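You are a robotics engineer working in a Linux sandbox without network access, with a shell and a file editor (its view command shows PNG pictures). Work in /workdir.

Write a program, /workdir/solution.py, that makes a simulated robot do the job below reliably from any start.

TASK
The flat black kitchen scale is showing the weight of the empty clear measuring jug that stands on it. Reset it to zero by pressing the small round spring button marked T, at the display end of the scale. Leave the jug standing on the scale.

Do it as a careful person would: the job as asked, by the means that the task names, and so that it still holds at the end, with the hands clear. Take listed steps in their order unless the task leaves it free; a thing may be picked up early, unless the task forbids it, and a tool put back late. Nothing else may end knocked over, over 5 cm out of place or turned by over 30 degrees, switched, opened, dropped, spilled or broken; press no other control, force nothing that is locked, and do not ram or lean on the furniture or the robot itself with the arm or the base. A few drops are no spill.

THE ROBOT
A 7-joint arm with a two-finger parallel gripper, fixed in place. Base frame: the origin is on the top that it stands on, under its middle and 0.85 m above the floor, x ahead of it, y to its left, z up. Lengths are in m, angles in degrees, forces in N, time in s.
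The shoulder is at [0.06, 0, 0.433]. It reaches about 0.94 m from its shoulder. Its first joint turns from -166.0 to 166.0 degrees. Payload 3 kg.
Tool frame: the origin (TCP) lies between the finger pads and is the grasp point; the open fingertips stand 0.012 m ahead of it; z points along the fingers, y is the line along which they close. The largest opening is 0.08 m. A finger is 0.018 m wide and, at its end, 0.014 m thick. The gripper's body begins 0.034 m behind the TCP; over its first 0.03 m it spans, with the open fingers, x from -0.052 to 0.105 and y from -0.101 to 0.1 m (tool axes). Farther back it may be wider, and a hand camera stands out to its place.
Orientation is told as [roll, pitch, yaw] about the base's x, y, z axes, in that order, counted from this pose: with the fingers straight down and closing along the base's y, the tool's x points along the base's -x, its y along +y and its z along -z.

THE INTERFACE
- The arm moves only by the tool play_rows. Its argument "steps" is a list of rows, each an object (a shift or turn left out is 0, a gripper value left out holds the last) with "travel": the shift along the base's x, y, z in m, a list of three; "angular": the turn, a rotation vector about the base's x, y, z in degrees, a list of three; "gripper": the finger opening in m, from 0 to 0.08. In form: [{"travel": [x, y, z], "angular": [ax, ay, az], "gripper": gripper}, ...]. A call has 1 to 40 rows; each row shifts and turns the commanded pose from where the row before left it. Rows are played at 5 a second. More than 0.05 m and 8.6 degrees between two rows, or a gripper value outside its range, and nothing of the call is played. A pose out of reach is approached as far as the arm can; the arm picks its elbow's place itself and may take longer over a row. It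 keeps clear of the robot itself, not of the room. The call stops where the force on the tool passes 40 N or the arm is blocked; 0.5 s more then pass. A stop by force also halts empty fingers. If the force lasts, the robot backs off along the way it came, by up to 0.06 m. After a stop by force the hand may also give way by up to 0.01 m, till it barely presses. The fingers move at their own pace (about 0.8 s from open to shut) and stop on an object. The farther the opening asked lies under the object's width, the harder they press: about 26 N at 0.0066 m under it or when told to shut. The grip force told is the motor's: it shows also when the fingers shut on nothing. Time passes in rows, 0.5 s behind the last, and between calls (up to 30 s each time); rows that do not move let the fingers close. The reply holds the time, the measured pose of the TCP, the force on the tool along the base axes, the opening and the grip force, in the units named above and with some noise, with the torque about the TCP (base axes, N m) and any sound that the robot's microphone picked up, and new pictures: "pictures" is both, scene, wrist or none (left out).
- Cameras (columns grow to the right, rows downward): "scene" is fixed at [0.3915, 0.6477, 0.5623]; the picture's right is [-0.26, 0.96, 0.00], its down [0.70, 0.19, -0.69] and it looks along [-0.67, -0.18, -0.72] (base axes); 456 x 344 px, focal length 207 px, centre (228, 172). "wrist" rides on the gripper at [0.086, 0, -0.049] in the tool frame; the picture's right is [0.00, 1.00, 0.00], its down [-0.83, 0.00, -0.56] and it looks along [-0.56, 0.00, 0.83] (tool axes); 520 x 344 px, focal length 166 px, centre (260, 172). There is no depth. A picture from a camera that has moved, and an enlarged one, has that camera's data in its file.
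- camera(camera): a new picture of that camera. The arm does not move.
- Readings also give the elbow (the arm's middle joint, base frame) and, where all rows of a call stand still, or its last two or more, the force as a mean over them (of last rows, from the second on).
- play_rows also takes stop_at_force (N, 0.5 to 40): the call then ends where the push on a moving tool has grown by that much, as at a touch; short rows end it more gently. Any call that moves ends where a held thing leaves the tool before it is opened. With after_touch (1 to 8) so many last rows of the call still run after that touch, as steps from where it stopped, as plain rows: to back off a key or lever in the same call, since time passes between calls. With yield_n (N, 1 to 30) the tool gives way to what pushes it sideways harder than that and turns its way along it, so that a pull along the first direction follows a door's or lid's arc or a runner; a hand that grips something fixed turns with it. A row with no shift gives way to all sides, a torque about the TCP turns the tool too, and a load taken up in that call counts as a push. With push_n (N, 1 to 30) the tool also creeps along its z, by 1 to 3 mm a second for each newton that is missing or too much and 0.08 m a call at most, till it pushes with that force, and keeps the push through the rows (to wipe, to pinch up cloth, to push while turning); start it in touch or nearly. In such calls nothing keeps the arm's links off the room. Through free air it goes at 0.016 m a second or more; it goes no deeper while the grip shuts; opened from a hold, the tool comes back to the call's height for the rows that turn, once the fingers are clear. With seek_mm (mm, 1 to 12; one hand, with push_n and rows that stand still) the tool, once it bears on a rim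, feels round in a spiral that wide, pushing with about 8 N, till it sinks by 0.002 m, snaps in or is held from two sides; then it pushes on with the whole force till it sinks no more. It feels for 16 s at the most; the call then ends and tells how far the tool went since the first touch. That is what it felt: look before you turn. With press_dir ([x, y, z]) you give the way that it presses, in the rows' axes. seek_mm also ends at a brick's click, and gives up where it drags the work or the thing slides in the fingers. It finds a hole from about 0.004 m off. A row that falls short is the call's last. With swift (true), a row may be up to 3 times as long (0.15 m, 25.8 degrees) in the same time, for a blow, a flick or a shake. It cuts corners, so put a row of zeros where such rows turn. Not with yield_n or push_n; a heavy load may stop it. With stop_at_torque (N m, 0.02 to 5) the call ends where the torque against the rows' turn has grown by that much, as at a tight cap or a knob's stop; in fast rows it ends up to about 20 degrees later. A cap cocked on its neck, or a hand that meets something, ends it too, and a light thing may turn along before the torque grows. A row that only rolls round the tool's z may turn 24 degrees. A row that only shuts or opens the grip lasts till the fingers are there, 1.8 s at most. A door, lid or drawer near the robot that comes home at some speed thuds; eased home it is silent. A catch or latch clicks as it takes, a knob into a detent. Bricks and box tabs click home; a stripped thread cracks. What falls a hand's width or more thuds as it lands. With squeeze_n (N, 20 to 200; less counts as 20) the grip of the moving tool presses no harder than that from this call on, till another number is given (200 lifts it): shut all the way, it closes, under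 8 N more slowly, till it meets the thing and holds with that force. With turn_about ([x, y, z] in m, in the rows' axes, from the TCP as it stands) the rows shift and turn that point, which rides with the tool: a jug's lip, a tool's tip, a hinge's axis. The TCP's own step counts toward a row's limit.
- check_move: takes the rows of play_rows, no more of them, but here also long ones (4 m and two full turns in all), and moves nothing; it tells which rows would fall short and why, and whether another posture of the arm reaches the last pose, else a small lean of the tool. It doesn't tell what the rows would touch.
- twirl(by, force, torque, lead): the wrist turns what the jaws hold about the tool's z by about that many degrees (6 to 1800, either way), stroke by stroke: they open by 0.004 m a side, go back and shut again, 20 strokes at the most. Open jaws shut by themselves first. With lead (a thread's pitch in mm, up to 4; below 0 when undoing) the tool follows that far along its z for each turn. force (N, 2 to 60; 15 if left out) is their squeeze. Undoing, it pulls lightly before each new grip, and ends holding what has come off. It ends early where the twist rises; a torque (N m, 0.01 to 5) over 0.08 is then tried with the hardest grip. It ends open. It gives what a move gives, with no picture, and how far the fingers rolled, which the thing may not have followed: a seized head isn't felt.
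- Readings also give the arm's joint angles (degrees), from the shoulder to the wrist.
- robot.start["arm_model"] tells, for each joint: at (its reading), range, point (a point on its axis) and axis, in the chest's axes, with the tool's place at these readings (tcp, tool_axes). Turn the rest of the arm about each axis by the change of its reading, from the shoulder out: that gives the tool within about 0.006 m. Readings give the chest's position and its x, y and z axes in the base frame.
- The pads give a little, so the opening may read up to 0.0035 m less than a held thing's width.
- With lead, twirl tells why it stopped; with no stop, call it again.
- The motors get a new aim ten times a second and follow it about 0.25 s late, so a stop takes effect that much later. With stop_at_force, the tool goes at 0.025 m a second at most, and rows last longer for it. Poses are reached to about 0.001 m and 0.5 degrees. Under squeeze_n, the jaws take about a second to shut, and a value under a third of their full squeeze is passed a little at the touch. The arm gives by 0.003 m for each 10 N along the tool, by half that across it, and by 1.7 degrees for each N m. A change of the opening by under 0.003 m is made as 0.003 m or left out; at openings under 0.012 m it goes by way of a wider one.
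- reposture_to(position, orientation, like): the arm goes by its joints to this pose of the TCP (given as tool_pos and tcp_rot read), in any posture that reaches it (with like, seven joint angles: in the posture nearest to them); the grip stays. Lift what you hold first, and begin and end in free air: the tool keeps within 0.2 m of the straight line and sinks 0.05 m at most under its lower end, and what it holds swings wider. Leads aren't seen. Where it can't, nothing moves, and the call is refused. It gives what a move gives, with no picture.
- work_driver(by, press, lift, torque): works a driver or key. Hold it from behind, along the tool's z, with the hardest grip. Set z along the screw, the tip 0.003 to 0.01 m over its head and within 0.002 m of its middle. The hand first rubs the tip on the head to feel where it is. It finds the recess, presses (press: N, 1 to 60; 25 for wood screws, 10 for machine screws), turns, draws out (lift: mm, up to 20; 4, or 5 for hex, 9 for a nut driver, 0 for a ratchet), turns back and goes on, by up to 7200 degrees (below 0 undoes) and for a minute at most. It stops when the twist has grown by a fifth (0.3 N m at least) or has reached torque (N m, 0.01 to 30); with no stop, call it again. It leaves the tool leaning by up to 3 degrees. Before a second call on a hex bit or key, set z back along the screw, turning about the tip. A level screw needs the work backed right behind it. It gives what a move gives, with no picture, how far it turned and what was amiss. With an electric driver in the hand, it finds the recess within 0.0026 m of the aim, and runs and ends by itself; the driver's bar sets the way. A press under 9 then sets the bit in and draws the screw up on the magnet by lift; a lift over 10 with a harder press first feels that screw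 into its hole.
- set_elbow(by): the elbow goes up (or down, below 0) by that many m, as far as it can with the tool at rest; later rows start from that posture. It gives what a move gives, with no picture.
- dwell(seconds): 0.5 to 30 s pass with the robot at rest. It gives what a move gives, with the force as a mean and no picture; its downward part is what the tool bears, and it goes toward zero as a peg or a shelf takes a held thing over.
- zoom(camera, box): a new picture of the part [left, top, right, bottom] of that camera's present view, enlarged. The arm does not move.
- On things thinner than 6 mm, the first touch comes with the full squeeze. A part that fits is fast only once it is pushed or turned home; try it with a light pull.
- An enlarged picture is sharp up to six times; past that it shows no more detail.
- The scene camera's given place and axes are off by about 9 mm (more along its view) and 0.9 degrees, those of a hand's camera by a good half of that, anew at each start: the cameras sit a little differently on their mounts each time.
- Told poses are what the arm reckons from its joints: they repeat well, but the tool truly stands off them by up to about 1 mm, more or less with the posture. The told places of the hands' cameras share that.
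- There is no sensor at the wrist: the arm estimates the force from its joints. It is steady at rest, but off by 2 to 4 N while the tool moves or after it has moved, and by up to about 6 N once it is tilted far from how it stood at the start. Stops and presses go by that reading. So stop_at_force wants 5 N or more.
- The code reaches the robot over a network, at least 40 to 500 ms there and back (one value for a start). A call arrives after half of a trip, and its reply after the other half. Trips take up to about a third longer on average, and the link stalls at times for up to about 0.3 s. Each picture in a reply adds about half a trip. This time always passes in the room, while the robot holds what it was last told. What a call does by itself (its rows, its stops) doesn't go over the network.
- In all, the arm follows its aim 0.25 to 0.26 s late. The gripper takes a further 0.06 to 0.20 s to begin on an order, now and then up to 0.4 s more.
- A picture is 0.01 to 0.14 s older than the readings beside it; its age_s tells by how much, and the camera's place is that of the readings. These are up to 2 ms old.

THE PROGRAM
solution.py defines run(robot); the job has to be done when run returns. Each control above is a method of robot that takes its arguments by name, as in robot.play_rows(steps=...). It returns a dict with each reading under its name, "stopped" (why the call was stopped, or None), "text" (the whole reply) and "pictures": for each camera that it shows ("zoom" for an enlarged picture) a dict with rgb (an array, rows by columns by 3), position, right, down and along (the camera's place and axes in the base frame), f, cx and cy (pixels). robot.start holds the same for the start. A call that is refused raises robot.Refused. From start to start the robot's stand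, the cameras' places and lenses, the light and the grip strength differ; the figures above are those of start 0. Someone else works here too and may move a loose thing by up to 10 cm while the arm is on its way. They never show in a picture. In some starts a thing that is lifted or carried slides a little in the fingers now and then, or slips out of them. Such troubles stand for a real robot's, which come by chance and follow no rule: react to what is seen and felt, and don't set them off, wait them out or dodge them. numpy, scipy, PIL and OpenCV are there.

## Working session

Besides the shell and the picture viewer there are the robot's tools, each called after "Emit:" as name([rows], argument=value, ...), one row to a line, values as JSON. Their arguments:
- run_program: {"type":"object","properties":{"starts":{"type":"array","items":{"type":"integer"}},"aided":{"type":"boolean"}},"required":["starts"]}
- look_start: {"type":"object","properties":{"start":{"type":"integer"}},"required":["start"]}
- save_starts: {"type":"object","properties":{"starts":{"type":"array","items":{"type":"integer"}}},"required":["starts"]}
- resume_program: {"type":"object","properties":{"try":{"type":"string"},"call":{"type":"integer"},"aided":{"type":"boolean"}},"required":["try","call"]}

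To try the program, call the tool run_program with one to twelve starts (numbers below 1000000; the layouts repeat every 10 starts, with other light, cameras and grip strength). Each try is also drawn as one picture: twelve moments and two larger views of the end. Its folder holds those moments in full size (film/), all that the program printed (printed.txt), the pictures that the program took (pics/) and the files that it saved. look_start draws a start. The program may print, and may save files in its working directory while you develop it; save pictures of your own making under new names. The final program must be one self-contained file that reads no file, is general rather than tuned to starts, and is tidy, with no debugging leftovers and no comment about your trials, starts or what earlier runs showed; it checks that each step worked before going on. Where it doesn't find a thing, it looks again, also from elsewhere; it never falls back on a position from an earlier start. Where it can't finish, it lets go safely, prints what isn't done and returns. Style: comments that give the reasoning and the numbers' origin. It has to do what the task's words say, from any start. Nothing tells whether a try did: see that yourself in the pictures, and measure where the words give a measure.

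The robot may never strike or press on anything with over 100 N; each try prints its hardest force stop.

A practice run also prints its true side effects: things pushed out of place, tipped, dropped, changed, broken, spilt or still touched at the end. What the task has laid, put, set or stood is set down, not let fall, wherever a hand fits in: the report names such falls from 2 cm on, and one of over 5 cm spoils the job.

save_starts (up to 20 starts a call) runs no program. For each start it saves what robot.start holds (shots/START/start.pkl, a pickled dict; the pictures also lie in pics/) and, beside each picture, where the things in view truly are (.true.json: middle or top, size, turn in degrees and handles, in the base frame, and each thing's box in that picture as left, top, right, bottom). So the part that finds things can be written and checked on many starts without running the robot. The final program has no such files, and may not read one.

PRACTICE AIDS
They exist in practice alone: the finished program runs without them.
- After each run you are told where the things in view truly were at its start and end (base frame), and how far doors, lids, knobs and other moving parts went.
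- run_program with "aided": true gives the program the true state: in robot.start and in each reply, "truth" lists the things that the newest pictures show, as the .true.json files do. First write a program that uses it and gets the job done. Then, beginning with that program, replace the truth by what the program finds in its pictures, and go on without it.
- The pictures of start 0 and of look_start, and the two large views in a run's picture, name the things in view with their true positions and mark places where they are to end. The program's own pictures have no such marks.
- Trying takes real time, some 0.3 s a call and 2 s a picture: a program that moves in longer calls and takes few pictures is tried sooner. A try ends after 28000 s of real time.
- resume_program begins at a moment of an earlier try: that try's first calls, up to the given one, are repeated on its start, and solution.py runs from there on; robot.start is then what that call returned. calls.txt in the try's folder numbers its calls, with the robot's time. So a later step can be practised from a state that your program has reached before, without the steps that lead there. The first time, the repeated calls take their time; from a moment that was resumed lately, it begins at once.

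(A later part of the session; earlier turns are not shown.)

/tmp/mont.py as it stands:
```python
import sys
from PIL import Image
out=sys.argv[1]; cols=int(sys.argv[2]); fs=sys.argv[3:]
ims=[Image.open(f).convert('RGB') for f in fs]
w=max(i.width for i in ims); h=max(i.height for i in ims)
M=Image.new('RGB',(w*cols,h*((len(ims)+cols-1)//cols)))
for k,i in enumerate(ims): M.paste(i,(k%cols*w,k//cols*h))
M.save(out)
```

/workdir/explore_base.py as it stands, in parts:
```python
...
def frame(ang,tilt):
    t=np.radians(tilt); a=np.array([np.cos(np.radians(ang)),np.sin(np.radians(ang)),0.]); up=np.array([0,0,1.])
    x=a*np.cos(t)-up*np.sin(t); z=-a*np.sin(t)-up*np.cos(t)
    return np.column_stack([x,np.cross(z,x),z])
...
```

View /tmp/a.png

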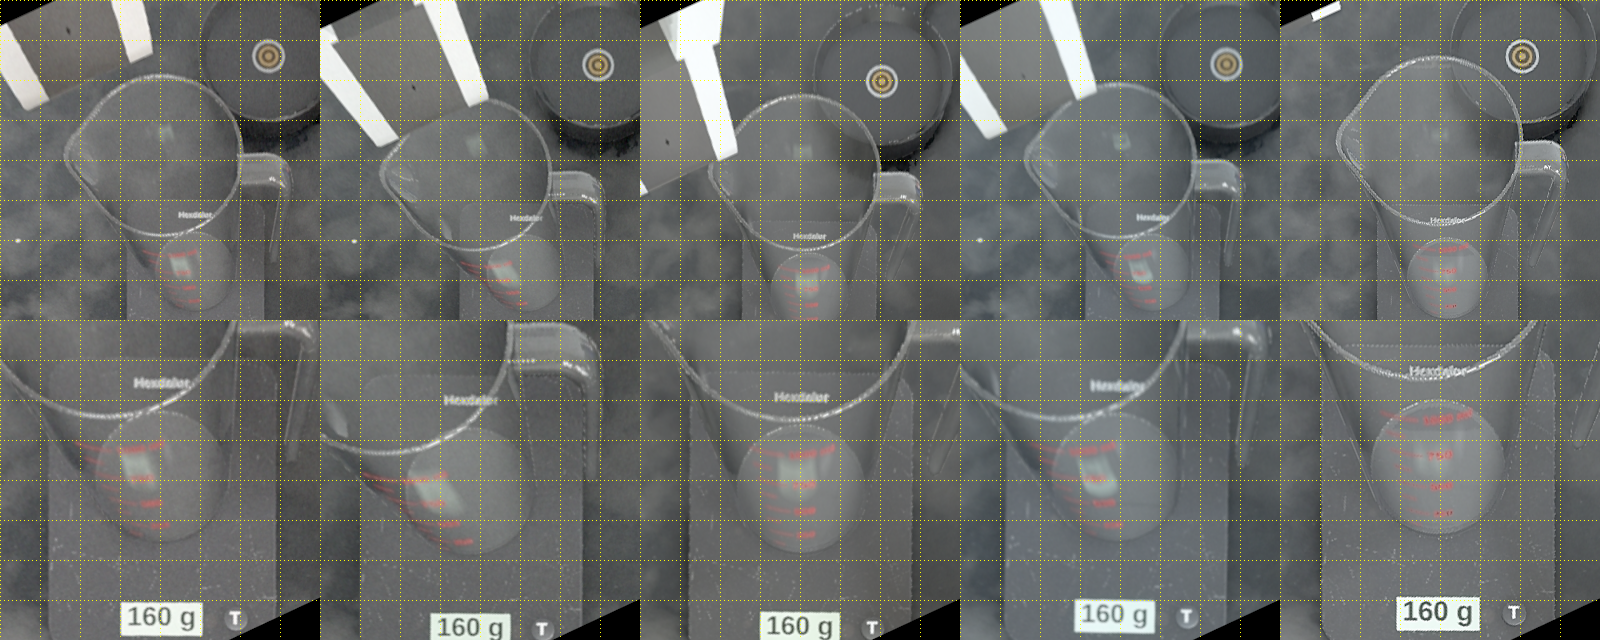

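```bash
cd /workdir; cat > solution.py <<'E'
"""Tare the kitchen scale: press its T button and check that it then reads "0 g".

Scale and worktop are black and the jug is clear, so the search goes by the one
thing that stands out, the pale display, and is confirmed by the white T beside
it. The hand camera's mount is off by about as much as the button's radius, so
it is calibrated on the way, from views of the display with the hand turned and
at several heights. The shut fingers then press the button, with the hand's slim
side towards the jug and leaning away from it.

Lengths are in m, angles in degrees, forces in N; places are in the base frame.
"""
from typing import NamedTuple

import cv2
import numpy as np
from scipy.optimize import least_squares
from scipy.spatial.transform import Rotation

UP = np.array([0.0, 0.0, 1.0])

# The things' own dimensions, measured in enlarged pictures. The scale stands on
# the same top as the robot, so its heights are heights in the base frame.
SCALE_TOP = 0.018
DISPLAY = np.array([0.060, 0.024])   # length and width of the lit panel
DISPLAY_TO_MIDDLE = 0.085            # from the panel back to the platform's middle
BUTTON_GAP = 0.0544                  # from the panel's middle to the T, in reading direction
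BUTTON_TOP = 0.021                   # the button is 0.018 wide and sinks by 0.002
JUG_TOP = 0.163
JUG_RIM = 0.060                      # outer radius at the rim
JUG_FOOT = 0.050                     # and at the foot

# The robot's dimensions, from its description.
SHOULDER = np.array([0.06, 0.0, 0.0])        # the first joint's axis
TOOL_AT_REST = np.diag([-1.0, 1.0, -1.0])    # tool axes when tcp_rot reads zero
CAMERA_OUT = 0.086                           # the hand camera, along the tool's x
HAND_CORNER = np.array([-0.052, 0.0, -0.034])  # the body's corner that faces the jug
# The leaning hand touches with the fingertips' edge at x = 0.009. Aiming a point
# 0.004 inside that edge leaves as much room for error on one side as on the other.
FINGERTIP = np.array([0.005, 0.0, 0.012])

TRAVEL_HEIGHT = 0.33   # fingertips 0.15 over the jug, and over all else on the worktop
ROOMY_RADIUS = 0.38    # nearer the shoulder than this, a raised hand folds the arm up
JUG_CLEARANCE = 0.012  # several times the error of the calibrated camera
ATTEMPTS = 4


class Setback(Exception):
    """A step didn't work; the hand backs out and the job is begun again."""


def direction(angle):
    return np.array([np.cos(np.radians(angle)), np.sin(np.radians(angle)), 0.0])


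def angle_of(vector):
    return np.degrees(np.arctan2(vector[1], vector[0]))


def wrapped(angle):
    return (angle + 180.0) % 360.0 - 180.0


def level_distance(a, b):
    return np.hypot(*(a - b)[:2])


def at_height(point, height):
    return np.array([point[0], point[1], height])


# ---------------------------------------------------------------- pictures


def project(pic, points):
    """Pixels (column, row) of points; those behind the camera land far outside."""
    rel = points - pic["position"]
    depth = np.maximum(rel @ pic["along"], 1e-6)
    return np.stack([pic["cx"] + pic["f"] * (rel @ pic["right"]) / depth,
                     pic["cy"] + pic["f"] * (rel @ pic["down"]) / depth], axis=-1)


def unproject(pic, pixels, heights):
    """Where the rays through these pixels reach these heights."""
    slopes = (pixels - [pic["cx"], pic["cy"]]) / pic["f"]
    rays = pic["along"] + slopes @ np.array([pic["right"], pic["down"]])
    return pic["position"] + rays * ((heights - pic["position"][2]) / rays[:, 2])[:, None]


def corrected(pic, error):
    """The picture with its camera shifted and turned by a mount error (camera axes)."""
    axes = np.column_stack([pic["right"], pic["down"], pic["along"]])
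    right, down, along = (axes @ Rotation.from_rotvec(error[3:], degrees=True).as_matrix()).T
    return dict(pic, position=pic["position"] + axes @ error[:3],
                right=right, down=down, along=along)


class TopView:
    """A level patch redrawn as seen from straight above, `res` metres to the pixel."""

    def __init__(self, pic, centre, right, size, res):
        self.centre, self.right, self.down, self.res = centre, right, np.cross(right, UP), res
        self.width, self.height = np.round(np.array(size) / res).astype(int)
        cols, rows = np.meshgrid(np.arange(self.width), np.arange(self.height))
        pixels = project(pic, self.point(cols[..., None], rows[..., None])) - 0.5
        self.rgb = cv2.remap(pic["rgb"].astype(np.float32),
                             np.clip(pixels, -9, 9999).astype(np.float32), None, cv2.INTER_LINEAR)
        self.grey = self.rgb.mean(axis=2)

    def point(self, col, row):
        return self.centre + self.res * ((col - (self.width - 1) / 2) * self.right
                                         + (row - (self.height - 1) / 2) * self.down)


class Panel(NamedTuple):
    """A rectangle on the scale's top; `right` runs along its length."""
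    centre: np.ndarray
    right: np.ndarray
    size: np.ndarray


class Sighting(NamedTuple):
    """The display and the T button as one picture shows them."""
    pic: dict
    display: Panel
    button: np.ndarray


def bright_rectangles(view):
    """Bright patches of about the display's size, cut out at many grey levels
    because exposure and shadows are unknown. Blur widens the short side most."""
    for level in np.geomspace(25, 235, 14):
        mask = (view.grey > level).astype(np.uint8)
        for contour in cv2.findContours(mask, cv2.RETR_LIST, cv2.CHAIN_APPROX_SIMPLE)[0]:
            middle, sides, angle = cv2.minAreaRect(contour)
            if sides[0] < sides[1]:
                sides, angle = sides[::-1], angle + 90
            size = (np.array(sides) + 1) * view.res
            length, width = size / DISPLAY
            if (0.75 < length < 1.3 and 0.65 < width < 1.6
                    and cv2.contourArea(cv2.convexHull(contour)) > 0.75 * sides[0] * sides[1]):
                along, across, _ = direction(angle)
                yield Panel(view.point(*middle), along * view.right + across * view.down, size)


def display_candidates(pic, centre, span, res):
    """Possible displays in a square round `centre`, the likeliest first: pale
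    green, on a dark surround, and of the right size."""
    scored = []
    for panel in bright_rectangles(TopView(pic, centre, direction(0), (span, span), res)):
        patch = TopView(pic, panel.centre, panel.right, DISPLAY + 0.020, 0.001)
        surround = np.ones(patch.grey.shape, bool)
        surround[4:-4, 4:-4] = False   # leaves a frame 6 to 10 mm outside the panel
        inside = np.s_[12:-12, 12:-12]
        lit, dark = np.percentile(patch.grey[inside], 80), np.percentile(patch.grey[surround], 80)
        if lit > 1.25 * dark:
            red, green, blue = patch.rgb[inside].mean(axis=(0, 1))
            greenness = np.clip((2 * green - red - blue) / green, -0.2, 0.2)
            misfit = np.abs(np.log(panel.size / DISPLAY)) @ [1.0, 0.5]
            scored.append(((lit - dark) / (lit + dark) + greenness - misfit, panel))
    return [panel for _, panel in sorted(scored, key=lambda item: -item[0])]


def rising_edge(strip):
    """Column at which a strip turns bright, to a fraction of a pixel. The upper
    percentile across the strip looks past the dark digits."""
    profile = cv2.GaussianBlur(np.percentile(strip, 80, axis=0)[None], (0, 0), 1.0)[0]
    rise = np.maximum(np.gradient(profile), 1e-6)
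    peak = int(np.argmax(rise))
    near = np.arange(max(peak - 4, 0), min(peak + 5, len(rise)))
    return np.average(near, weights=rise[near])


def fit_edges(pic, panel):
    """Move a rough rectangle onto the display's edges, which shadows don't shift."""
    res, margin = 0.00025, 16   # the edges are sought from 4 mm outside the outline
    depth = margin + 7          # to just short of the digits, 2 mm inside it
    view = TopView(pic, panel.centre, panel.right, panel.size + 2 * margin * res, res)

    def both_edges(strip):
        return (rising_edge(strip[:, :depth]),
                strip.shape[1] - 1 - rising_edge(strip[:, ::-1][:, :depth]))

    left, right = both_edges(view.grey[2 * margin:-2 * margin])
    halves = np.array_split(view.grey.T[2 * margin:-2 * margin], 2)
    long_edges = np.array([both_edges(half) for half in halves])
    slope = (long_edges[1].mean() - long_edges[0].mean()) / len(halves[0])
    top, bottom = long_edges.mean(axis=0)
    along = view.right + slope * view.down
    return Panel(view.point((left + right) / 2, (top + bottom) / 2),
                 along / np.linalg.norm(along), np.array([right - left, bottom - top]) * res)


def find_t(pic, display):
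    """The upright white T to the right of the display, or None."""
    letter = np.zeros((52, 48), np.float32)   # 7.5 by 9 mm at 0.25 mm a pixel
    letter[8:15, 9:39] = letter[8:44, 20:28] = 1
    gap = BUTTON_GAP * display.size[0] / DISPLAY[0]
    expected = at_height(display.centre + gap * display.right, BUTTON_TOP)
    view = TopView(pic, expected, display.right, (0.018, 0.019), 0.00025)   # 3 mm of play
    match = cv2.matchTemplate(view.grey, cv2.GaussianBlur(letter, (0, 0), 1.5),
                              cv2.TM_CCOEFF_NORMED)
    _, score, _, (col, row) = cv2.minMaxLoc(match)
    # A T correlates at over 0.9, scratches and glints at under 0.5.
    return view.point(col + 23.5, row + 25.5) if score > 0.75 else None


def sight_scale(pic, near):
    """The display with its T in an enlarged picture, or None. The side on which
    the T stands tells which way round the scale lies."""
    for panel in display_candidates(pic, at_height(near, SCALE_TOP), 0.24, 0.001)[:8]:
        panel = fit_edges(pic, fit_edges(pic, panel))
        length, width = panel.size / DISPLAY
        if abs(width / length - 1) > 0.07:   # part of it is hidden, or it is something else
            continue
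        for display in (panel, panel._replace(right=-panel.right)):
            button = find_t(pic, display)
            if button is not None:
                return Sighting(pic, display, button)
    return None


def reads_zero(sighting):
    """Whether the display shows just one digit before the unit, and that a 0."""
    res = 0.00025
    centre, right, size = sighting.display
    grey = TopView(sighting.pic, centre, right, size - 0.002, res).grey
    # Closing by 6 mm wipes out the 3 mm strokes and leaves the panel's own shading.
    blank = cv2.morphologyEx(grey, cv2.MORPH_CLOSE, np.ones((25, 25), np.uint8))
    ink = (grey < (blank + np.percentile(grey, 3)) / 2).astype(np.uint8)
    contours, tree = cv2.findContours(ink, cv2.RETR_CCOMP, cv2.CHAIN_APPROX_SIMPLE)
    # Specks under 3 square mm are grain; a minus sign has about 10.
    boxes = {i: cv2.boundingRect(c) for i, c in enumerate(contours)
             if cv2.contourArea(c) * res ** 2 > 3e-6}
    glyphs = sorted((i for i in boxes if tree[0, i, 3] < 0), key=boxes.get)
    if len(glyphs) != 2:
        return False
    _, _, width, height = boxes[glyphs[0]]
    holes = [boxes[i][3] for i in boxes if tree[0, i, 3] == glyphs[0]]
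    # A 0 is upright and its one hole runs most of its height; in 4, 6 and 9 it is under half.
    return width < 0.9 * height and len(holes) == 1 and holes[0] > 0.55 * height


def find_jug(pic, near):
    """The middle of the jug's rim, which shows as a thin bright ring, or None."""
    res, half = 0.001, 64
    view = TopView(pic, at_height(near, JUG_TOP), direction(0), (0.27, 0.27), res)
    shade = np.log(cv2.GaussianBlur(view.grey, (0, 0), 0.8) + 10)
    lines = cv2.morphologyEx(shade, cv2.MORPH_TOPHAT,
                             cv2.getStructuringElement(cv2.MORPH_ELLIPSE, (9, 9)))
    # Capped at 15 % over the surround, so that glints count no more than the faint rim.
    lines = np.minimum(lines / 0.15, 1.0)
    ring = np.zeros((2 * half + 1, 2 * half + 1), np.float32)
    cv2.circle(ring, (half, half), round(JUG_RIM / res) - 1, 1.0, 2)
    cover = cv2.matchTemplate(lines, ring, cv2.TM_CCORR) / ring.sum()
    _, best, _, (col, row) = cv2.minMaxLoc(cover)
    # The spout, and at times the fingers, take up to half of the ring.
    return view.point(col + half, row + half) if best - np.median(cover) > 0.25 else None


class HandCamera:
    """Works out the hand camera's mount error from sightings of the resting scale.

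    The error rides with the hand and the scale doesn't: turning the hand shows
    the level shift, the display's apparent length shows the height, and coming
    closer tells a tilt from a shift.
    """

    HEIGHTS = np.array([SCALE_TOP, SCALE_TOP, BUTTON_TOP])
    OFFSETS = np.array([-DISPLAY[0] / 2, DISPLAY[0] / 2, BUTTON_GAP])   # both ends, the T
    # Expected sizes: the mount's shift and tilt, the arm's error of pose (which
    # moves a whole view) and the error of one mark within a view.
    MOUNT_SPREAD = np.array([0.006] * 3 + [0.5] * 3)
    ARM_SPREAD, MARK_SPREAD = 0.0007, 0.0002

    def __init__(self):
        self.error = np.zeros(6)
        self.views = []

    def add(self, pic, sighting):
        """Take in a sighting made in `pic` (uncorrected); gives the button's place."""
        centre, right, size = sighting.display
        marks = np.array([centre - right * size[0] / 2, centre + right * size[0] / 2,
                          sighting.button])
        pixels = project(sighting.pic, marks)
        self.views.append((pic, pixels))
        guess = np.r_[self.error, centre[:2], angle_of(right)]
        fit = least_squares(self._misfit, guess, x_scale=np.r_[self.MOUNT_SPREAD, 0.005, 0.005, 1])
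        if np.abs(fit.fun).max() > 5:   # five times what the errors above explain
            raise Setback("the views of the scale disagree; it may have been moved")
        self.error = fit.x[:6]
        return unproject(corrected(pic, self.error), pixels, self.HEIGHTS)[2]

    def _misfit(self, unknowns):
        error, centre, angle = unknowns[:6], unknowns[6:8], unknowns[8]
        marks = centre + np.outer(self.OFFSETS, direction(angle)[:2])
        parts = [error / self.MOUNT_SPREAD]
        for pic, pixels in self.views:
            off = unproject(corrected(pic, error), pixels, self.HEIGHTS)[:, :2] - marks
            shared = off.mean(axis=0)
            parts += [shared / self.ARM_SPREAD, (off - shared).ravel() / self.MARK_SPREAD]
        return np.concatenate(parts)


# ---------------------------------------------------------------- the arm


class Pose(NamedTuple):
    """The TCP's place, the compass direction of the hand's camera side (the tool's
    x), and how far the hand leans over to that side from upright."""
    place: np.ndarray
    heading: float
    lean: float = 0.0

    @property
    def axes(self):
        turn = Rotation.from_euler("yz", [-self.lean, self.heading - 180], degrees=True)
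        return turn.as_matrix() @ TOOL_AT_REST

    @property
    def twist(self):
        """The heading counted from the middle of the last joint's range, which is
        225 degrees on from the arm's own direction."""
        return wrapped(self.heading - angle_of(self.place - SHOULDER) - 225)


def poses_between(start, end):
    """Poses from `start` to `end` in steps well inside a row's limits. They swing
    round the shoulder, not past it, and keep the last joint within its range."""
    def polar(pose):
        return np.array([level_distance(pose.place, SHOULDER), angle_of(pose.place - SHOULDER),
                         pose.place[2], pose.twist, pose.lean])

    first, change = polar(start), polar(end) - polar(start)
    arc = np.radians(change[1]) * (first[0] + max(change[0], 0))
    turn = np.hypot(change[1] + change[3], change[4])
    count = int(max(np.linalg.norm([change[0], arc, change[2]]) / 0.035, turn / 7)) + 1
    for step in range(1, count + 1):
        radius, bearing, height, twist, lean = first + change * step / count
        yield Pose(SHOULDER + radius * direction(bearing) + height * UP,
                   twist + bearing + 225, lean)


class Arm:
    """Moves between poses, checks that they are reached, and knows the way back out."""

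    def __init__(self, robot):
        self.robot = robot
        self.reading = robot.start
        self.way_in = []

    @property
    def pose(self):
        _, pitch, yaw = self.reading["tcp_rot"]
        return Pose(np.array(self.reading["tool_pos"]), yaw + 180, -pitch)

    def rows_through(self, goals):
        last = self.pose
        turn = Rotation.from_euler("xyz", self.reading["tcp_rot"], degrees=True)
        axes = turn.as_matrix() @ TOOL_AT_REST
        rows = []
        for goal in goals:
            for pose in poses_between(last, goal):
                angular = Rotation.from_matrix(pose.axes @ axes.T).as_rotvec(degrees=True)
                rows.append({"travel": (pose.place - last.place).tolist(),
                             "angular": angular.tolist(), "gripper": 0.0})
                last, axes = pose, pose.axes
        return rows

    def can_reach(self, goals):
        rows = self.rows_through(goals)
        return "every row is in reach" in self.robot.check_move(steps=rows[:40])["text"]

    def move(self, goal, **options):
        """Go to a pose with the fingers shut; tells whether the hand got there."""
        rows = self.rows_through([goal])
        for first in range(0, len(rows), 40):
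            self.reading = self.robot.play_rows(steps=rows[first:first + 40], **options)
            if self.reading["stopped"]:
                return False
        # Poses are reached to about 0.001 and 0.5 degrees, at both ends of the move.
        now = self.pose
        return (np.linalg.norm(now.place - goal.place) < 0.004
                and abs(wrapped(now.heading - goal.heading)) < 3 and abs(now.lean - goal.lean) < 3)

    def descend(self, goal):
        """Go in beside the jug, slowly and stopping at a touch. The force reading
        wanders by up to 6 N in motion, so twice that counts as one."""
        self.way_in.append(self.pose)
        if not self.move(goal, stop_at_force=12):
            raise Setback("the hand was held up on its way down")

    def press(self, depth, force):
        """Sink by up to `depth` till `force` is felt, then lift off in the same call.
        Rows of 1 mm keep the overrun after the stop to about 1 mm, or 4 N."""
        down = [{"travel": [0, 0, -0.001]}] * round(depth / 0.001)
        lift = [{"travel": [0, 0, 0.005]}] * 3
        self.reading = self.robot.play_rows(steps=down + lift, stop_at_force=force,
                                            after_touch=len(lift))
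        return "click" in str(self.reading.get("heard"))

    def back_out(self):
        """Retrace the way in, then rise to the travel height."""
        while self.way_in:
            self.move(self.way_in.pop())
        now = self.pose
        if now.place[2] < TRAVEL_HEIGHT - 0.01:
            self.move(now._replace(place=at_height(now.place, TRAVEL_HEIGHT)))

    def picture(self, camera):
        return self.robot.camera(camera=camera)["pictures"][camera]

    def zoom(self, camera, pic, centre, radius):
        """An enlarged picture of a level square, aimed by that camera's present
        picture `pic`; None if the square is out of view."""
        corners = centre + radius * np.array([[1, 1, 0], [1, -1, 0], [-1, 1, 0], [-1, -1, 0]])
        pixels = np.clip(project(pic, corners), 0, pic["rgb"].shape[1::-1]).astype(int)
        low, high = pixels.min(axis=0), pixels.max(axis=0)
        if (high - low).min() < 8:
            return None
        box = [*low.tolist(), *high.tolist()]
        return self.robot.zoom(camera=camera, box=box)["pictures"]["zoom"]


# ---------------------------------------------------------------- the job


def look_around(arm):
    """Seek the scale with both cameras from where the arm is. Each likely patch
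    is enlarged, and counts only with a T beside it."""
    for camera in ("wrist", "scene"):
        pic = arm.picture(camera)
        tried = []
        # A square that holds all that the arm can reach ahead of it and to its sides.
        for panel in display_candidates(pic, np.array([0.3, 0.0, SCALE_TOP]), 1.6, 0.002):
            if len(tried) == 3 or any(level_distance(panel.centre, p) < 0.03 for p in tried):
                continue
            tried.append(panel.centre)
            zoom = arm.zoom(camera, pic, panel.centre, 0.08)
            sighting = zoom and sight_scale(zoom, panel.centre)
            if sighting:
                return sighting
    return None


def search(arm):
    """Find the scale, if need be from other places over the worktop. Moving
    there also takes the arm out of the scene camera's way."""
    sighting = look_around(arm)
    for bearing in (70, 100, 35, 0):   # the hand camera sees about 55 degrees to either side
        if sighting:
            break
        arm.move(Pose(SHOULDER + 0.42 * direction(bearing) + TRAVEL_HEIGHT * UP, bearing + 180))
        sighting = look_around(arm)
    if not sighting:
        raise Setback("the scale's display and T button were not found")
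    return sighting


def with_elbow_room(pose, radius=ROOMY_RADIUS):
    """The pose slid along the hand's long side until it is `radius` from the
    shoulder. That keeps the gap between the hand's slim side and the jug."""
    side = direction(pose.heading + 90)
    rel = at_height(pose.place - SHOULDER, 0.0)
    side = side * np.copysign(1.0, side @ rel)
    lacking = radius ** 2 - rel @ rel
    if lacking <= 0:
        return pose
    return pose._replace(place=pose.place + (np.sqrt((side @ rel) ** 2 + lacking) - side @ rel) * side)


def lookouts(sighting, attempt):
    """Two raised poses with the camera in front of the display, where the jug
    hides nothing: one with the hand turned 60 degrees, one as it will come down.
    Each further attempt stands 0.03 farther out, to shift glints and shadows."""
    right = sighting.display.right
    front = np.cross(right, UP)
    # The button is off to the right, so its direction from the middle of the
    # platform is the one that faces away from a jug standing there.
    heading = angle_of(DISPLAY_TO_MIDDLE * front + 0.75 * BUTTON_GAP * right)
    place = sighting.button + 0.02 * direction(heading) + 0.03 * attempt * front
    facing = with_elbow_room(Pose(at_height(place, TRAVEL_HEIGHT), heading))
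    turned = heading - np.copysign(60, facing.twist)
    camera = facing.place + CAMERA_OUT * direction(heading)
    return Pose(camera - CAMERA_OUT * direction(turned), turned), facing


def observe(arm, camera, near):
    """Sight the scale near where it was last seen, with the hand camera as it is
    calibrated so far. Gives the enlarged picture and the sighting."""
    for radius in (0.075, 0.15):   # the display with its button; then 0.1 of shift as well
        zoom = arm.zoom("wrist", arm.picture("wrist"), near, radius)
        sighting = zoom and sight_scale(corrected(zoom, camera.error), near)
        if sighting:
            return zoom, sighting
    raise Setback("the display is not to be seen where it was")


def observe_jug(arm, camera, display):
    """The middle of the jug's rim over the scale's platform, or None."""
    middle = at_height(display.centre + DISPLAY_TO_MIDDLE * np.cross(UP, display.right), JUG_TOP)
    zoom = arm.zoom("wrist", arm.picture("wrist"), middle, 0.12)
    return zoom and find_jug(corrected(zoom, camera.error), middle)


def pose_over(button, heading, lean, height, back=0.0):
    """The fingertip `height` over the button and `back` from it, away from the jug."""
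    pose = Pose(button, heading, lean)
    return pose._replace(place=button + height * UP + back * direction(heading)
                         - pose.axes @ FINGERTIP)


def way_down(button, heading, lean):
    """Two stations on the way to the button, and the pose from which it is pressed.
    The first is level with the jug's rim; both stand back from the jug, and the
    lower the hand, the less room the elbow needs."""
    return [with_elbow_room(pose_over(button, heading, lean / 2, 0.16, 0.04)),
            with_elbow_room(pose_over(button, heading, lean, 0.07, 0.025), ROOMY_RADIUS - 0.04),
            pose_over(button, heading, lean, 0.008)]


def choose_stance(arm, button, jug):
    """Heading and lean for the press: the least lean that clears the jug and is in
    reach. At 20 degrees the hand camera is still 0.028 over the worktop."""
    for lean in (10, 15, 20):
        for turn in (0, -15, 15):
            heading = angle_of(button - jug) + turn
            pose = pose_over(button, heading, lean, 0.0)
            corner = pose.place + pose.axes @ HAND_CORNER
            jug_radius = np.interp(corner[2], [SCALE_TOP, JUG_TOP], [JUG_FOOT, JUG_RIM])
            gap = (corner - jug) @ direction(heading) - jug_radius
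            if gap >= JUG_CLEARANCE and arm.can_reach(way_down(button, heading, lean)):
                return heading, lean
    raise Setback("the hand can't get to the button without touching the jug or the robot")


def tare(arm, attempt):
    """One go at the whole job. Raises Setback unless the display ends at zero."""
    sighting = search(arm)
    camera = HandCamera()
    for pose in lookouts(sighting, attempt):
        if not arm.move(pose):
            raise Setback("the place to look at the scale from is out of reach")
        zoom, sighting = observe(arm, camera, sighting.display.centre)
        button = camera.add(zoom, sighting)
    jug = observe_jug(arm, camera, sighting.display)
    if jug is None:
        raise Setback("the jug is not to be seen on the scale")

    # Each station's view sharpens the aim, and shows if the scale has been moved.
    heading, lean = choose_stance(arm, button, jug)
    for station in way_down(button, heading, lean)[:-1]:
        arm.descend(station)
        zoom, sighting = observe(arm, camera, sighting.display.centre)
        button = camera.add(zoom, sighting)
    arm.descend(way_down(button, heading, lean)[-1])

    # The button bottoms at about 2 N; 5 N is the least that the arm tells from its
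    # own noise. The stroke: 8 mm of air, 2 of travel, 3 of the arm's give, 4 to spare.
    clicked = arm.press(depth=0.017, force=5 + attempt)
    arm.back_out()

    # The scale takes its zero only once it has been left alone for a moment.
    for _ in range(3):
        arm.robot.dwell(seconds=1.5)
        _, sighting = observe(arm, camera, sighting.display.centre)
        if reads_zero(sighting):
            break
    else:
        raise Setback("the display doesn't read 0 g, "
                      + ("though the button clicked" if clicked else "and no click was heard"))
    if observe_jug(arm, camera, sighting.display) is None:
        raise Setback("the display reads 0 g, but the jug is not to be seen on the scale")


def run(robot):
    arm = Arm(robot)
    for attempt in range(ATTEMPTS):
        try:
            arm.back_out()
            tare(arm, attempt)
        except (Setback, robot.Refused) as trouble:
            print(f"Attempt {attempt + 1}: {trouble}.")
        else:
            print("Done: the scale reads 0 g, the jug stands on it and the hand is clear.")
            return
    try:
        arm.back_out()
    except robot.Refused as trouble:
        print(f"The hand could not be drawn back: {trouble}")
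    print("Not done: the scale was not seen to read 0 g with the jug on it.")
E
cp solution.py clean.py
cat > /tmp/t4.py <<'E'
import sys; sys.path.insert(0,'/workdir')
from clean import *
import clean, pickle, time
np.set_printoptions(precision=1,suppress=True)
BT=[np.array(b) for b in ([.3388,.2907,.021],[.2681,.22,.021],[.3034,.2553,.021])]
mm=cv2.minMaxLoc; last=[]
def spy(m): r=mm(m); last.append((r[1],np.median(m))); return r
cv2.minMaxLoc=spy
for s in [2,3,4,5,6,7,8,10,11,12,14,18]:
    L=pickle.load(open(f'/workdir/runs/005_start{s}/log.pkl','rb'))
    Z=[r['pictures']['zoom'] for r in L if 'zoom' in r['pictures']]
    B=BT[s%10%3]; D=at_height(B+direction(45)*0.0544,.018)
    t=time.time()
    si=[sight_scale(Z[k],D) for k in (0,1,3,5,6)]
    out=[None if x is None else bool(reads_zero(x)) for x in si]
    cam=HandCamera(); cam.add(Z[1],si[1]); 
    j=find_jug(corrected(Z[2],cam.error),B+[0.0995,-0.022,0]); sc=last[-1]
    b=cam.add(Z[3],sight_scale(corrected(Z[3],cam.error),D))
    print(s,out,(b-B)*1000,cam.error*[1e3,1e3,1e3,1,1,1],None if j is None else (j-B)*1000,'%.2f %.2f'%sc,'%.1fs'%(time.time()-t))
p=Pose(np.zeros(3),160,10); print(p.axes.round(3).tolist())
import explore_base; print(explore_base.frame(160,10).round(3).tolist())
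E
python3 /tmp/t4.py
```

```text
2 [False, False, False, True, True] [-1.1 -2.6 -0. ] [ 0.  -1.5  6.7  0.1 -0.1 -0.1] [106.  -33.5 142. ] 0.72 0.15 0.6s
3 [False, False, False, True, True] [ 3.1  5.8 -0. ] [ 0.1  4.8  0.1 -0.  -0.5 -0.3] [110.  -24.5 142. ] 0.62 0.13 0.5s
4 [False, False, False, True, True] [-0.5  1.7 -0. ] [ 0.   7.3  1.4  0.3 -0.2 -0.1] [105.  -29.5 142. ] 0.73 0.10 0.4s
5 [False, False, False, True, True] [ 5.3 -0.2 -0. ] [-0.   1.  -0.3 -0.1 -0.2 -0.2] [114.  -33.5 142. ] 0.68 0.11 0.4s
6 [False, False, False, True, True] [ 6.8 -4.7 -0. ] [ 0.   6.8 -9.3  0.1  0.3  0.2] [119.  -39.5 142. ] 0.63 0.13 0.5s
7 [False, False, False, True, True] [ 7.2 -0.5 -0. ] [ 0.1  1.6  2.2 -0.1  0.6  0.2] [113.  -36.5 142. ] 0.86 0.13 0.5s
8 [False, False, False, True, True] [-4.2 -0.9  0. ] [-0.2 -0.8  6.  -0.4 -0.2 -0.2] [101.  -31.5 142. ] 0.61 0.13 0.5s
10 [False, False, False, True, True] [-0.7 -0.1  0. ] [-0.4  2.8 10.5  0.5 -0.1  0.1] [104.  -30.5 142. ] 0.86 0.13 0.5s
11 [False, False, False, True, True] [-0.3 -0.2 -0. ] [-0.2 -5.2 12.4  0.3 -0.1 -0. ] [109.  -31.5 142. ] 0.78 0.11 0.5s
12 [False, False, False, True, True] [-2.2  2.2  0. ] [-0.1  2.8  4.1 -0.6  0.4  0.2] [101.  -31.5 142. ] 0.62 0.09 0.5s
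14 [False, False, False, True, True] [-0.9 -0.5  0. ] [-0.2 -2.4  9.1  0.1 -0.  -0.2] [106.  -32.5 142. ] 0.79 0.16 0.6s
18 [False, False, False, True, True] [ 7.2  2.8 -0. ] [ 0.   5.4 -4.5  0.7 -0.1  0. ] [120.  -31.5 142. ] 0.76 0.11 0.4s
[[-0.925, 0.342, 0.163], [0.337, 0.94, -0.059], [-0.174, 0.0, -0.985]]
[[-0.925, 0.342, 0.163], [0.337, 0.94, -0.059], [-0.174, 0.0, -0.985]]
```

```bash
cd /workdir; cat > devtail.py <<'E'


_add = HandCamera.add
def _spy_add(self, pic, sighting):
    import clean_placeholder if False else None
E
cat > devtail.py <<'E'


_ls = least_squares
_note = []
def least_squares(*a, **k):
    f = _ls(*a, **k); _note.append(np.abs(f.fun).max()); return f
_add = HandCamera.add
def _spy_add(self, pic, sighting):
    b = _add(self, pic, sighting)
    e = min((b - np.array(t) for t in ([.3388,.2907,.021],[.2681,.22,.021],[.3034,.2553,.021])), key=np.linalg.norm)
    print("V%d e(%.1f,%.1f) r%.1f" % (len(self.views), e[0]*1e3, e[1]*1e3, _note[-1]), end="; ")
    return b
HandCamera.add = _spy_add
_cs = choose_stance
def choose_stance(arm, button, jug):
    r = _cs(arm, button, jug); print("jug", np.round((jug-button)[:2]*1e3), "stance %.0f %.0f" % r, end="; "); return r
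_press = Arm.press
def _spy_press(self, **k):
    r = _press(self, **k); print("click", r, [l for l in self.reading["text"].split("\n") if "touch" in l], self.reading["elbow"]); return r
Arm.press = _spy_press
E
cat clean.py devtail.py > solution.py
```

```text
(no output)
```

Emit:
run_program(starts=[0,3,4,6,12,13])

```text
start 0: the program ran to its end; ended at 40 s after 28 calls; force stops 0; side effects: none; picture: runs/006_start0/film.png
truly, at the start (base frame, m): kitchen scale tare button middle [0.339, 0.291, 0.019], slid to -0.0 (shut 0.0, open 0.002); measuring jug middle [0.441, 0.246, 0.091], turned -135.0 degrees
truly, at the end (base frame, m): kitchen scale tare button middle [0.339, 0.291, 0.019], slid to -0.0 (shut 0.0, open 0.002); measuring jug middle [0.441, 0.246, 0.091], turned -135.0 degrees; kitchen scale middle [0.438, 0.269, 0.009], turned -135.0 degrees
truly, parts that move: kitchen scale tare button slides from 0 (shut) to 2 (open) mm: -0 at the start, -0 to -0 on the way, -0 at the end; top drawer slides from 0 (shut) to 380 (open) mm: 0 at the start, 0 to 0 on the way, 0 at the end; middle drawer slides from 0 (shut) to 380 (open) mm: 0 at the start, 0 to 0 on the way, 0 at the end
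V1 e(4.4,-2.6) r0.4; V2 e(0.2,1.3) r0.8; jug [112. -32.] stance 164 10; V3 e(0.2,1.3) r0.8; V4 e(0.6,0.6) r0.8; click True ['a touch in row 13; it went on from row 18'] [0.1862, 0.2279, 0.6301]
Done: the scale reads 0 g, the jug stands on it and the hand is clear.

start 3: the program ran to its end; ended at 34 s after 28 calls; force stops 0; side effects: none; picture: runs/006_start3/film.png
truly, at the start (base frame, m): kitchen scale tare button middle [0.339, 0.291, 0.019], slid to -0.0 (shut 0.0, open 0.002); measuring jug middle [0.441, 0.246, 0.091], turned -135.0 degrees; kitchen scale middle [0.438, 0.269, 0.009], turned -135.0 degrees; kettle base middle [0.58, 0.0, 0.012], turned -135.0 degrees; kettle base plug middle [0.607, -0.225, 0.17], turned -135.0 degrees; kettle base cord middle [0.603, -0.18, 0.038]
truly, at the end (base frame, m): kitchen scale tare button middle [0.339, 0.291, 0.019], slid to -0.0 (shut 0.0, open 0.002); measuring jug middle [0.441, 0.246, 0.091], turned -135.0 degrees; kitchen scale middle [0.438, 0.269, 0.009], turned -135.0 degrees
truly, parts that move: kitchen scale tare button slides from 0 (shut) to 2 (open) mm: -0 at the start, -0 to -0 on the way, -0 at the end; top drawer slides from 0 (shut) to 380 (open) mm: 0 at the start, 0 to 0 on the way, 0 at the end; middle drawer slides from 0 (shut) to 380 (open) mm: 0 at the start, 0 to 0 on the way, 0 at the end
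V1 e(-10.7,7.9) r0.3; V2 e(-2.3,0.0) r1.4; jug [110. -35.] stance 162 10; V3 e(-2.8,-0.4) r1.3; V4 e(-2.5,-0.7) r1.3; click True ['a touch in row 13; it went on from row 18'] [0.188, 0.2269, 0.6301]
Done: the scale reads 0 g, the jug stands on it and the hand is clear.

start 4: the program ran to its end; ended at 44 s after 31 calls; force stops 0; side effects: none; picture: runs/006_start4/film.png
truly, at the start (base frame, m): kitchen scale tare button middle [0.268, 0.22, 0.019], slid to -0.0 (shut 0.0, open 0.002); measuring jug middle [0.37, 0.175, 0.091], turned -135.0 degrees; kitchen scale middle [0.368, 0.198, 0.009], turned -135.0 degrees; kettle base middle [0.509, -0.071, 0.012], turned -135.0 degrees; top drawer middle [0.422, 0.282, -0.144], slid to 0.0 (shut 0.0, open 0.38)
truly, at the end (base frame, m): kitchen scale tare button middle [0.268, 0.22, 0.019], slid to -0.0 (shut 0.0, open 0.002); measuring jug middle [0.37, 0.175, 0.091], turned -135.0 degrees; kitchen scale middle [0.368, 0.198, 0.009], turned -135.0 degrees
truly, parts that move: kitchen scale tare button slides from 0 (shut) to 2 (open) mm: -0 at the start, -0 to -0 on the way, -0 at the end; top drawer slides from 0 (shut) to 380 (open) mm: 0 at the start, 0 to 0 on the way, 0 at the end; middle drawer slides from 0 (shut) to 380 (open) mm: 0 at the start, 0 to 0 on the way, 0 at the end
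V1 e(-5.5,0.3) r0.4; V2 e(-1.3,2.1) r0.7; jug [109. -34.] stance 163 10; V3 e(-1.4,2.4) r1.0; V4 e(-1.1,1.6) r1.1; click True ['a touch in row 12; it went on from row 18'] [0.1441, 0.251, 0.624]
Done: the scale reads 0 g, the jug stands on it and the hand is clear.

start 6: the program ran to its end; ended at 38 s after 32 calls; force stops 0; side effects: none; picture: runs/006_start6/film.png
truly, at the start (base frame, m): kitchen scale tare button middle [0.339, 0.291, 0.019], slid to -0.0 (shut 0.0, open 0.002); kettle base plug middle [0.607, -0.225, 0.17], turned -135.0 degrees; kettle base middle [0.58, 0.0, 0.012], turned -135.0 degrees; kettle base cord middle [0.603, -0.18, 0.038]; microwave plug middle [0.494, -0.338, 0.17], turned -135.0 degrees; measuring jug middle [0.441, 0.246, 0.091], turned -135.0 degrees; flask cup middle [0.364, -0.343, 0.232], turned -135.0 degrees; kitchen timer dial middle [0.438, -0.269, 0.048], turned to 0.0 degrees (shut 0.0, open 355.0); kitchen timer middle [0.438, -0.269, 0.017], turned -135.0 degrees; flask middle [0.364, -0.343, 0.127], turned -135.0 degrees; kitchen scale middle [0.438, 0.269, 0.009], turned -135.0 degrees
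truly, at the end (base frame, m): kitchen scale tare button middle [0.339, 0.291, 0.019], slid to -0.0 (shut 0.0, open 0.002); measuring jug middle [0.441, 0.246, 0.091], turned -135.0 degrees; kitchen scale middle [0.438, 0.269, 0.009], turned -135.0 degrees
truly, parts that move: kitchen scale tare button slides from 0 (shut) to 2 (open) mm: -0 at the start, -0 to -0 on the way, -0 at the end; kitchen timer dial turns from 0 (shut) to 355 (open) degrees: 0 at the start, 0 to 0 on the way, 0 at the end; top drawer slides from 0 (shut) to 380 (open) mm: 0 at the start, 0 to 0 on the way, 0 at the end; middle drawer slides from 0 (shut) to 380 (open) mm: 0 at the start, 0 to 0 on the way, 0 at the end
V1 e(9.0,2.5) r1.2; V2 e(-0.3,-1.5) r2.2; jug [110. -33.] stance 163 10; V3 e(-0.4,-1.3) r2.3; V4 e(-0.2,-1.9) r2.4; click True ['a touch in row 12; it went on from row 18'] [0.186, 0.228, 0.6301]
Done: the scale reads 0 g, the jug stands on it and the hand is clear.

start 12: the program ran to its end; ended at 34 s after 32 calls; force stops 0; side effects: none; picture: runs/006_start12/film.png
truly, at the start (base frame, m): kettle base middle [0.544, -0.035, 0.012], turned -135.0 degrees; measuring jug middle [0.405, 0.21, 0.091], turned -135.0 degrees; kitchen scale middle [0.403, 0.233, 0.009], turned -135.0 degrees; kettle base plug middle [0.571, -0.26, 0.17], turned -135.0 degrees; kettle base cord middle [0.567, -0.215, 0.038]; top drawer middle [0.457, 0.317, -0.144], slid to 0.0 (shut 0.0, open 0.38); kitchen timer dial middle [0.403, -0.304, 0.048], turned to 0.0 degrees (shut 0.0, open 355.0)
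truly, at the end (base frame, m): kitchen scale tare button middle [0.303, 0.255, 0.019], slid to -0.0 (shut 0.0, open 0.002); measuring jug middle [0.405, 0.21, 0.091], turned -135.0 degrees; kitchen scale middle [0.403, 0.233, 0.009], turned -135.0 degrees
truly, parts that move: top drawer slides from 0 (shut) to 380 (open) mm: 0 at the start, 0 to 0 on the way, 0 at the end; kitchen timer dial turns from 0 (shut) to 355 (open) degrees: 0 at the start, 0 to 0 on the way, 0 at the end; kitchen scale tare button slides from 0 (shut) to 2 (open) mm: -0 at the start, -0 to -0 on the way, -0 at the end; middle drawer slides from 0 (shut) to 380 (open) mm: 0 at the start, 0 to 0 on the way, 0 at the end
V1 e(-9.2,-8.0) r0.5; V2 e(-1.2,0.4) r1.2; jug [111. -34.] stance 163 10; V3 e(-0.9,0.1) r1.1; V4 e(-0.9,-0.5) r1.3; click True ['a touch in row 12; it went on from row 18'] [0.1621, 0.24, 0.6299]
Done: the scale reads 0 g, the jug stands on it and the hand is clear.

start 13: the program ran to its end; ended at 33 s after 28 calls; force stops 0; side effects: none; picture: runs/006_start13/film.png
truly, at the start (base frame, m): 
truly, at the end (base frame, m): kitchen scale tare button middle [0.339, 0.291, 0.019], slid to -0.0 (shut 0.0, open 0.002); measuring jug middle [0.441, 0.246, 0.091], turned -135.0 degrees; kitchen scale middle [0.438, 0.269, 0.009], turned -135.0 degrees
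truly, parts that move: kitchen scale tare button slides from 0 (shut) to 2 (open) mm: -0 at the start, -0 to -0 on the way, -0 at the end; top drawer slides from 0 (shut) to 380 (open) mm: 0 at the start, 0 to 0 on the way, 0 at the end; middle drawer slides from 0 (shut) to 380 (open) mm: 0 at the start, 0 to 0 on the way, 0 at the end
V1 e(-2.6,0.3) r0.8; V2 e(-1.3,1.6) r0.8; jug [110. -33.] stance 163 10; V3 e(-1.3,1.2) r0.9; V4 e(-1.0,0.6) r1.0; click True ['a touch in row 12; it went on from row 18'] [0.1779, 0.2319, 0.6311]
Done: the scale reads 0 g, the jug stands on it and the hand is clear.
```

View /workdir/runs/006_start4/film.png

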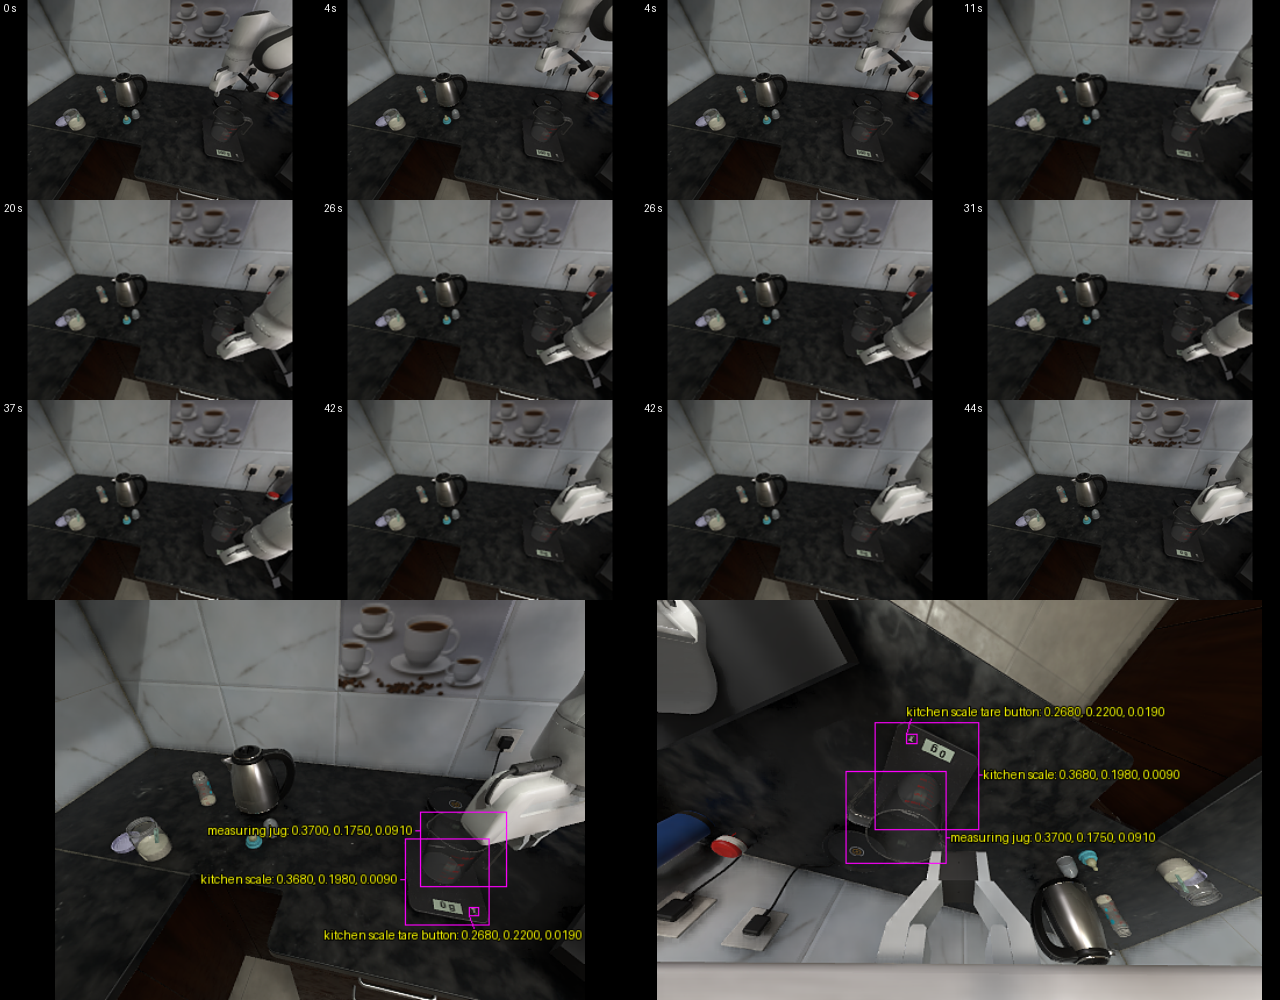

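```bash
cd /workdir; cut -c1-150 runs/006_start4/calls.txt; cd runs/006_start4/pics; python3 /tmp/mont.py /tmp/a.png 4 *zoom.png; cat $(ls *zoom.json | tail -1)
```

```text
1 1.3 s play_rows
2 1.6 s camera
3 2.6 s zoom
4 3.1 s zoom
5 3.6 s camera
6 4.6 s zoom
7 7.6 s play_rows
8 8.0 s camera
9 8.4 s zoom
10 11.2 s play_rows
11 11.6 s camera
12 12.1 s zoom
13 12.7 s camera
14 13.2 s zoom
15 13.6 s check_move
16 19.9 s play_rows
17 20.2 s camera
18 20.7 s zoom
19 25.8 s play_rows
20 26.1 s camera
21 26.5 s zoom
22 30.9 s play_rows
23 35.1 s play_rows
24 36.5 s play_rows
25 37.9 s play_rows
26 39.6 s play_rows
27 41.9 s dwell
28 42.2 s camera
29 42.7 s zoom
30 43.3 s camera
31 43.8 s zoom
{"position": [0.1887, 0.3449, 0.3772], "right": [0.3231, 0.9463, 0.0001], "down": [0.7787, -0.2658, 0.5684], "along": [0.5379, -0.1835, -0.8227], "f": 428.5, "cx": 411.3, "cy": 144.8, "age_s": 0.112}
```

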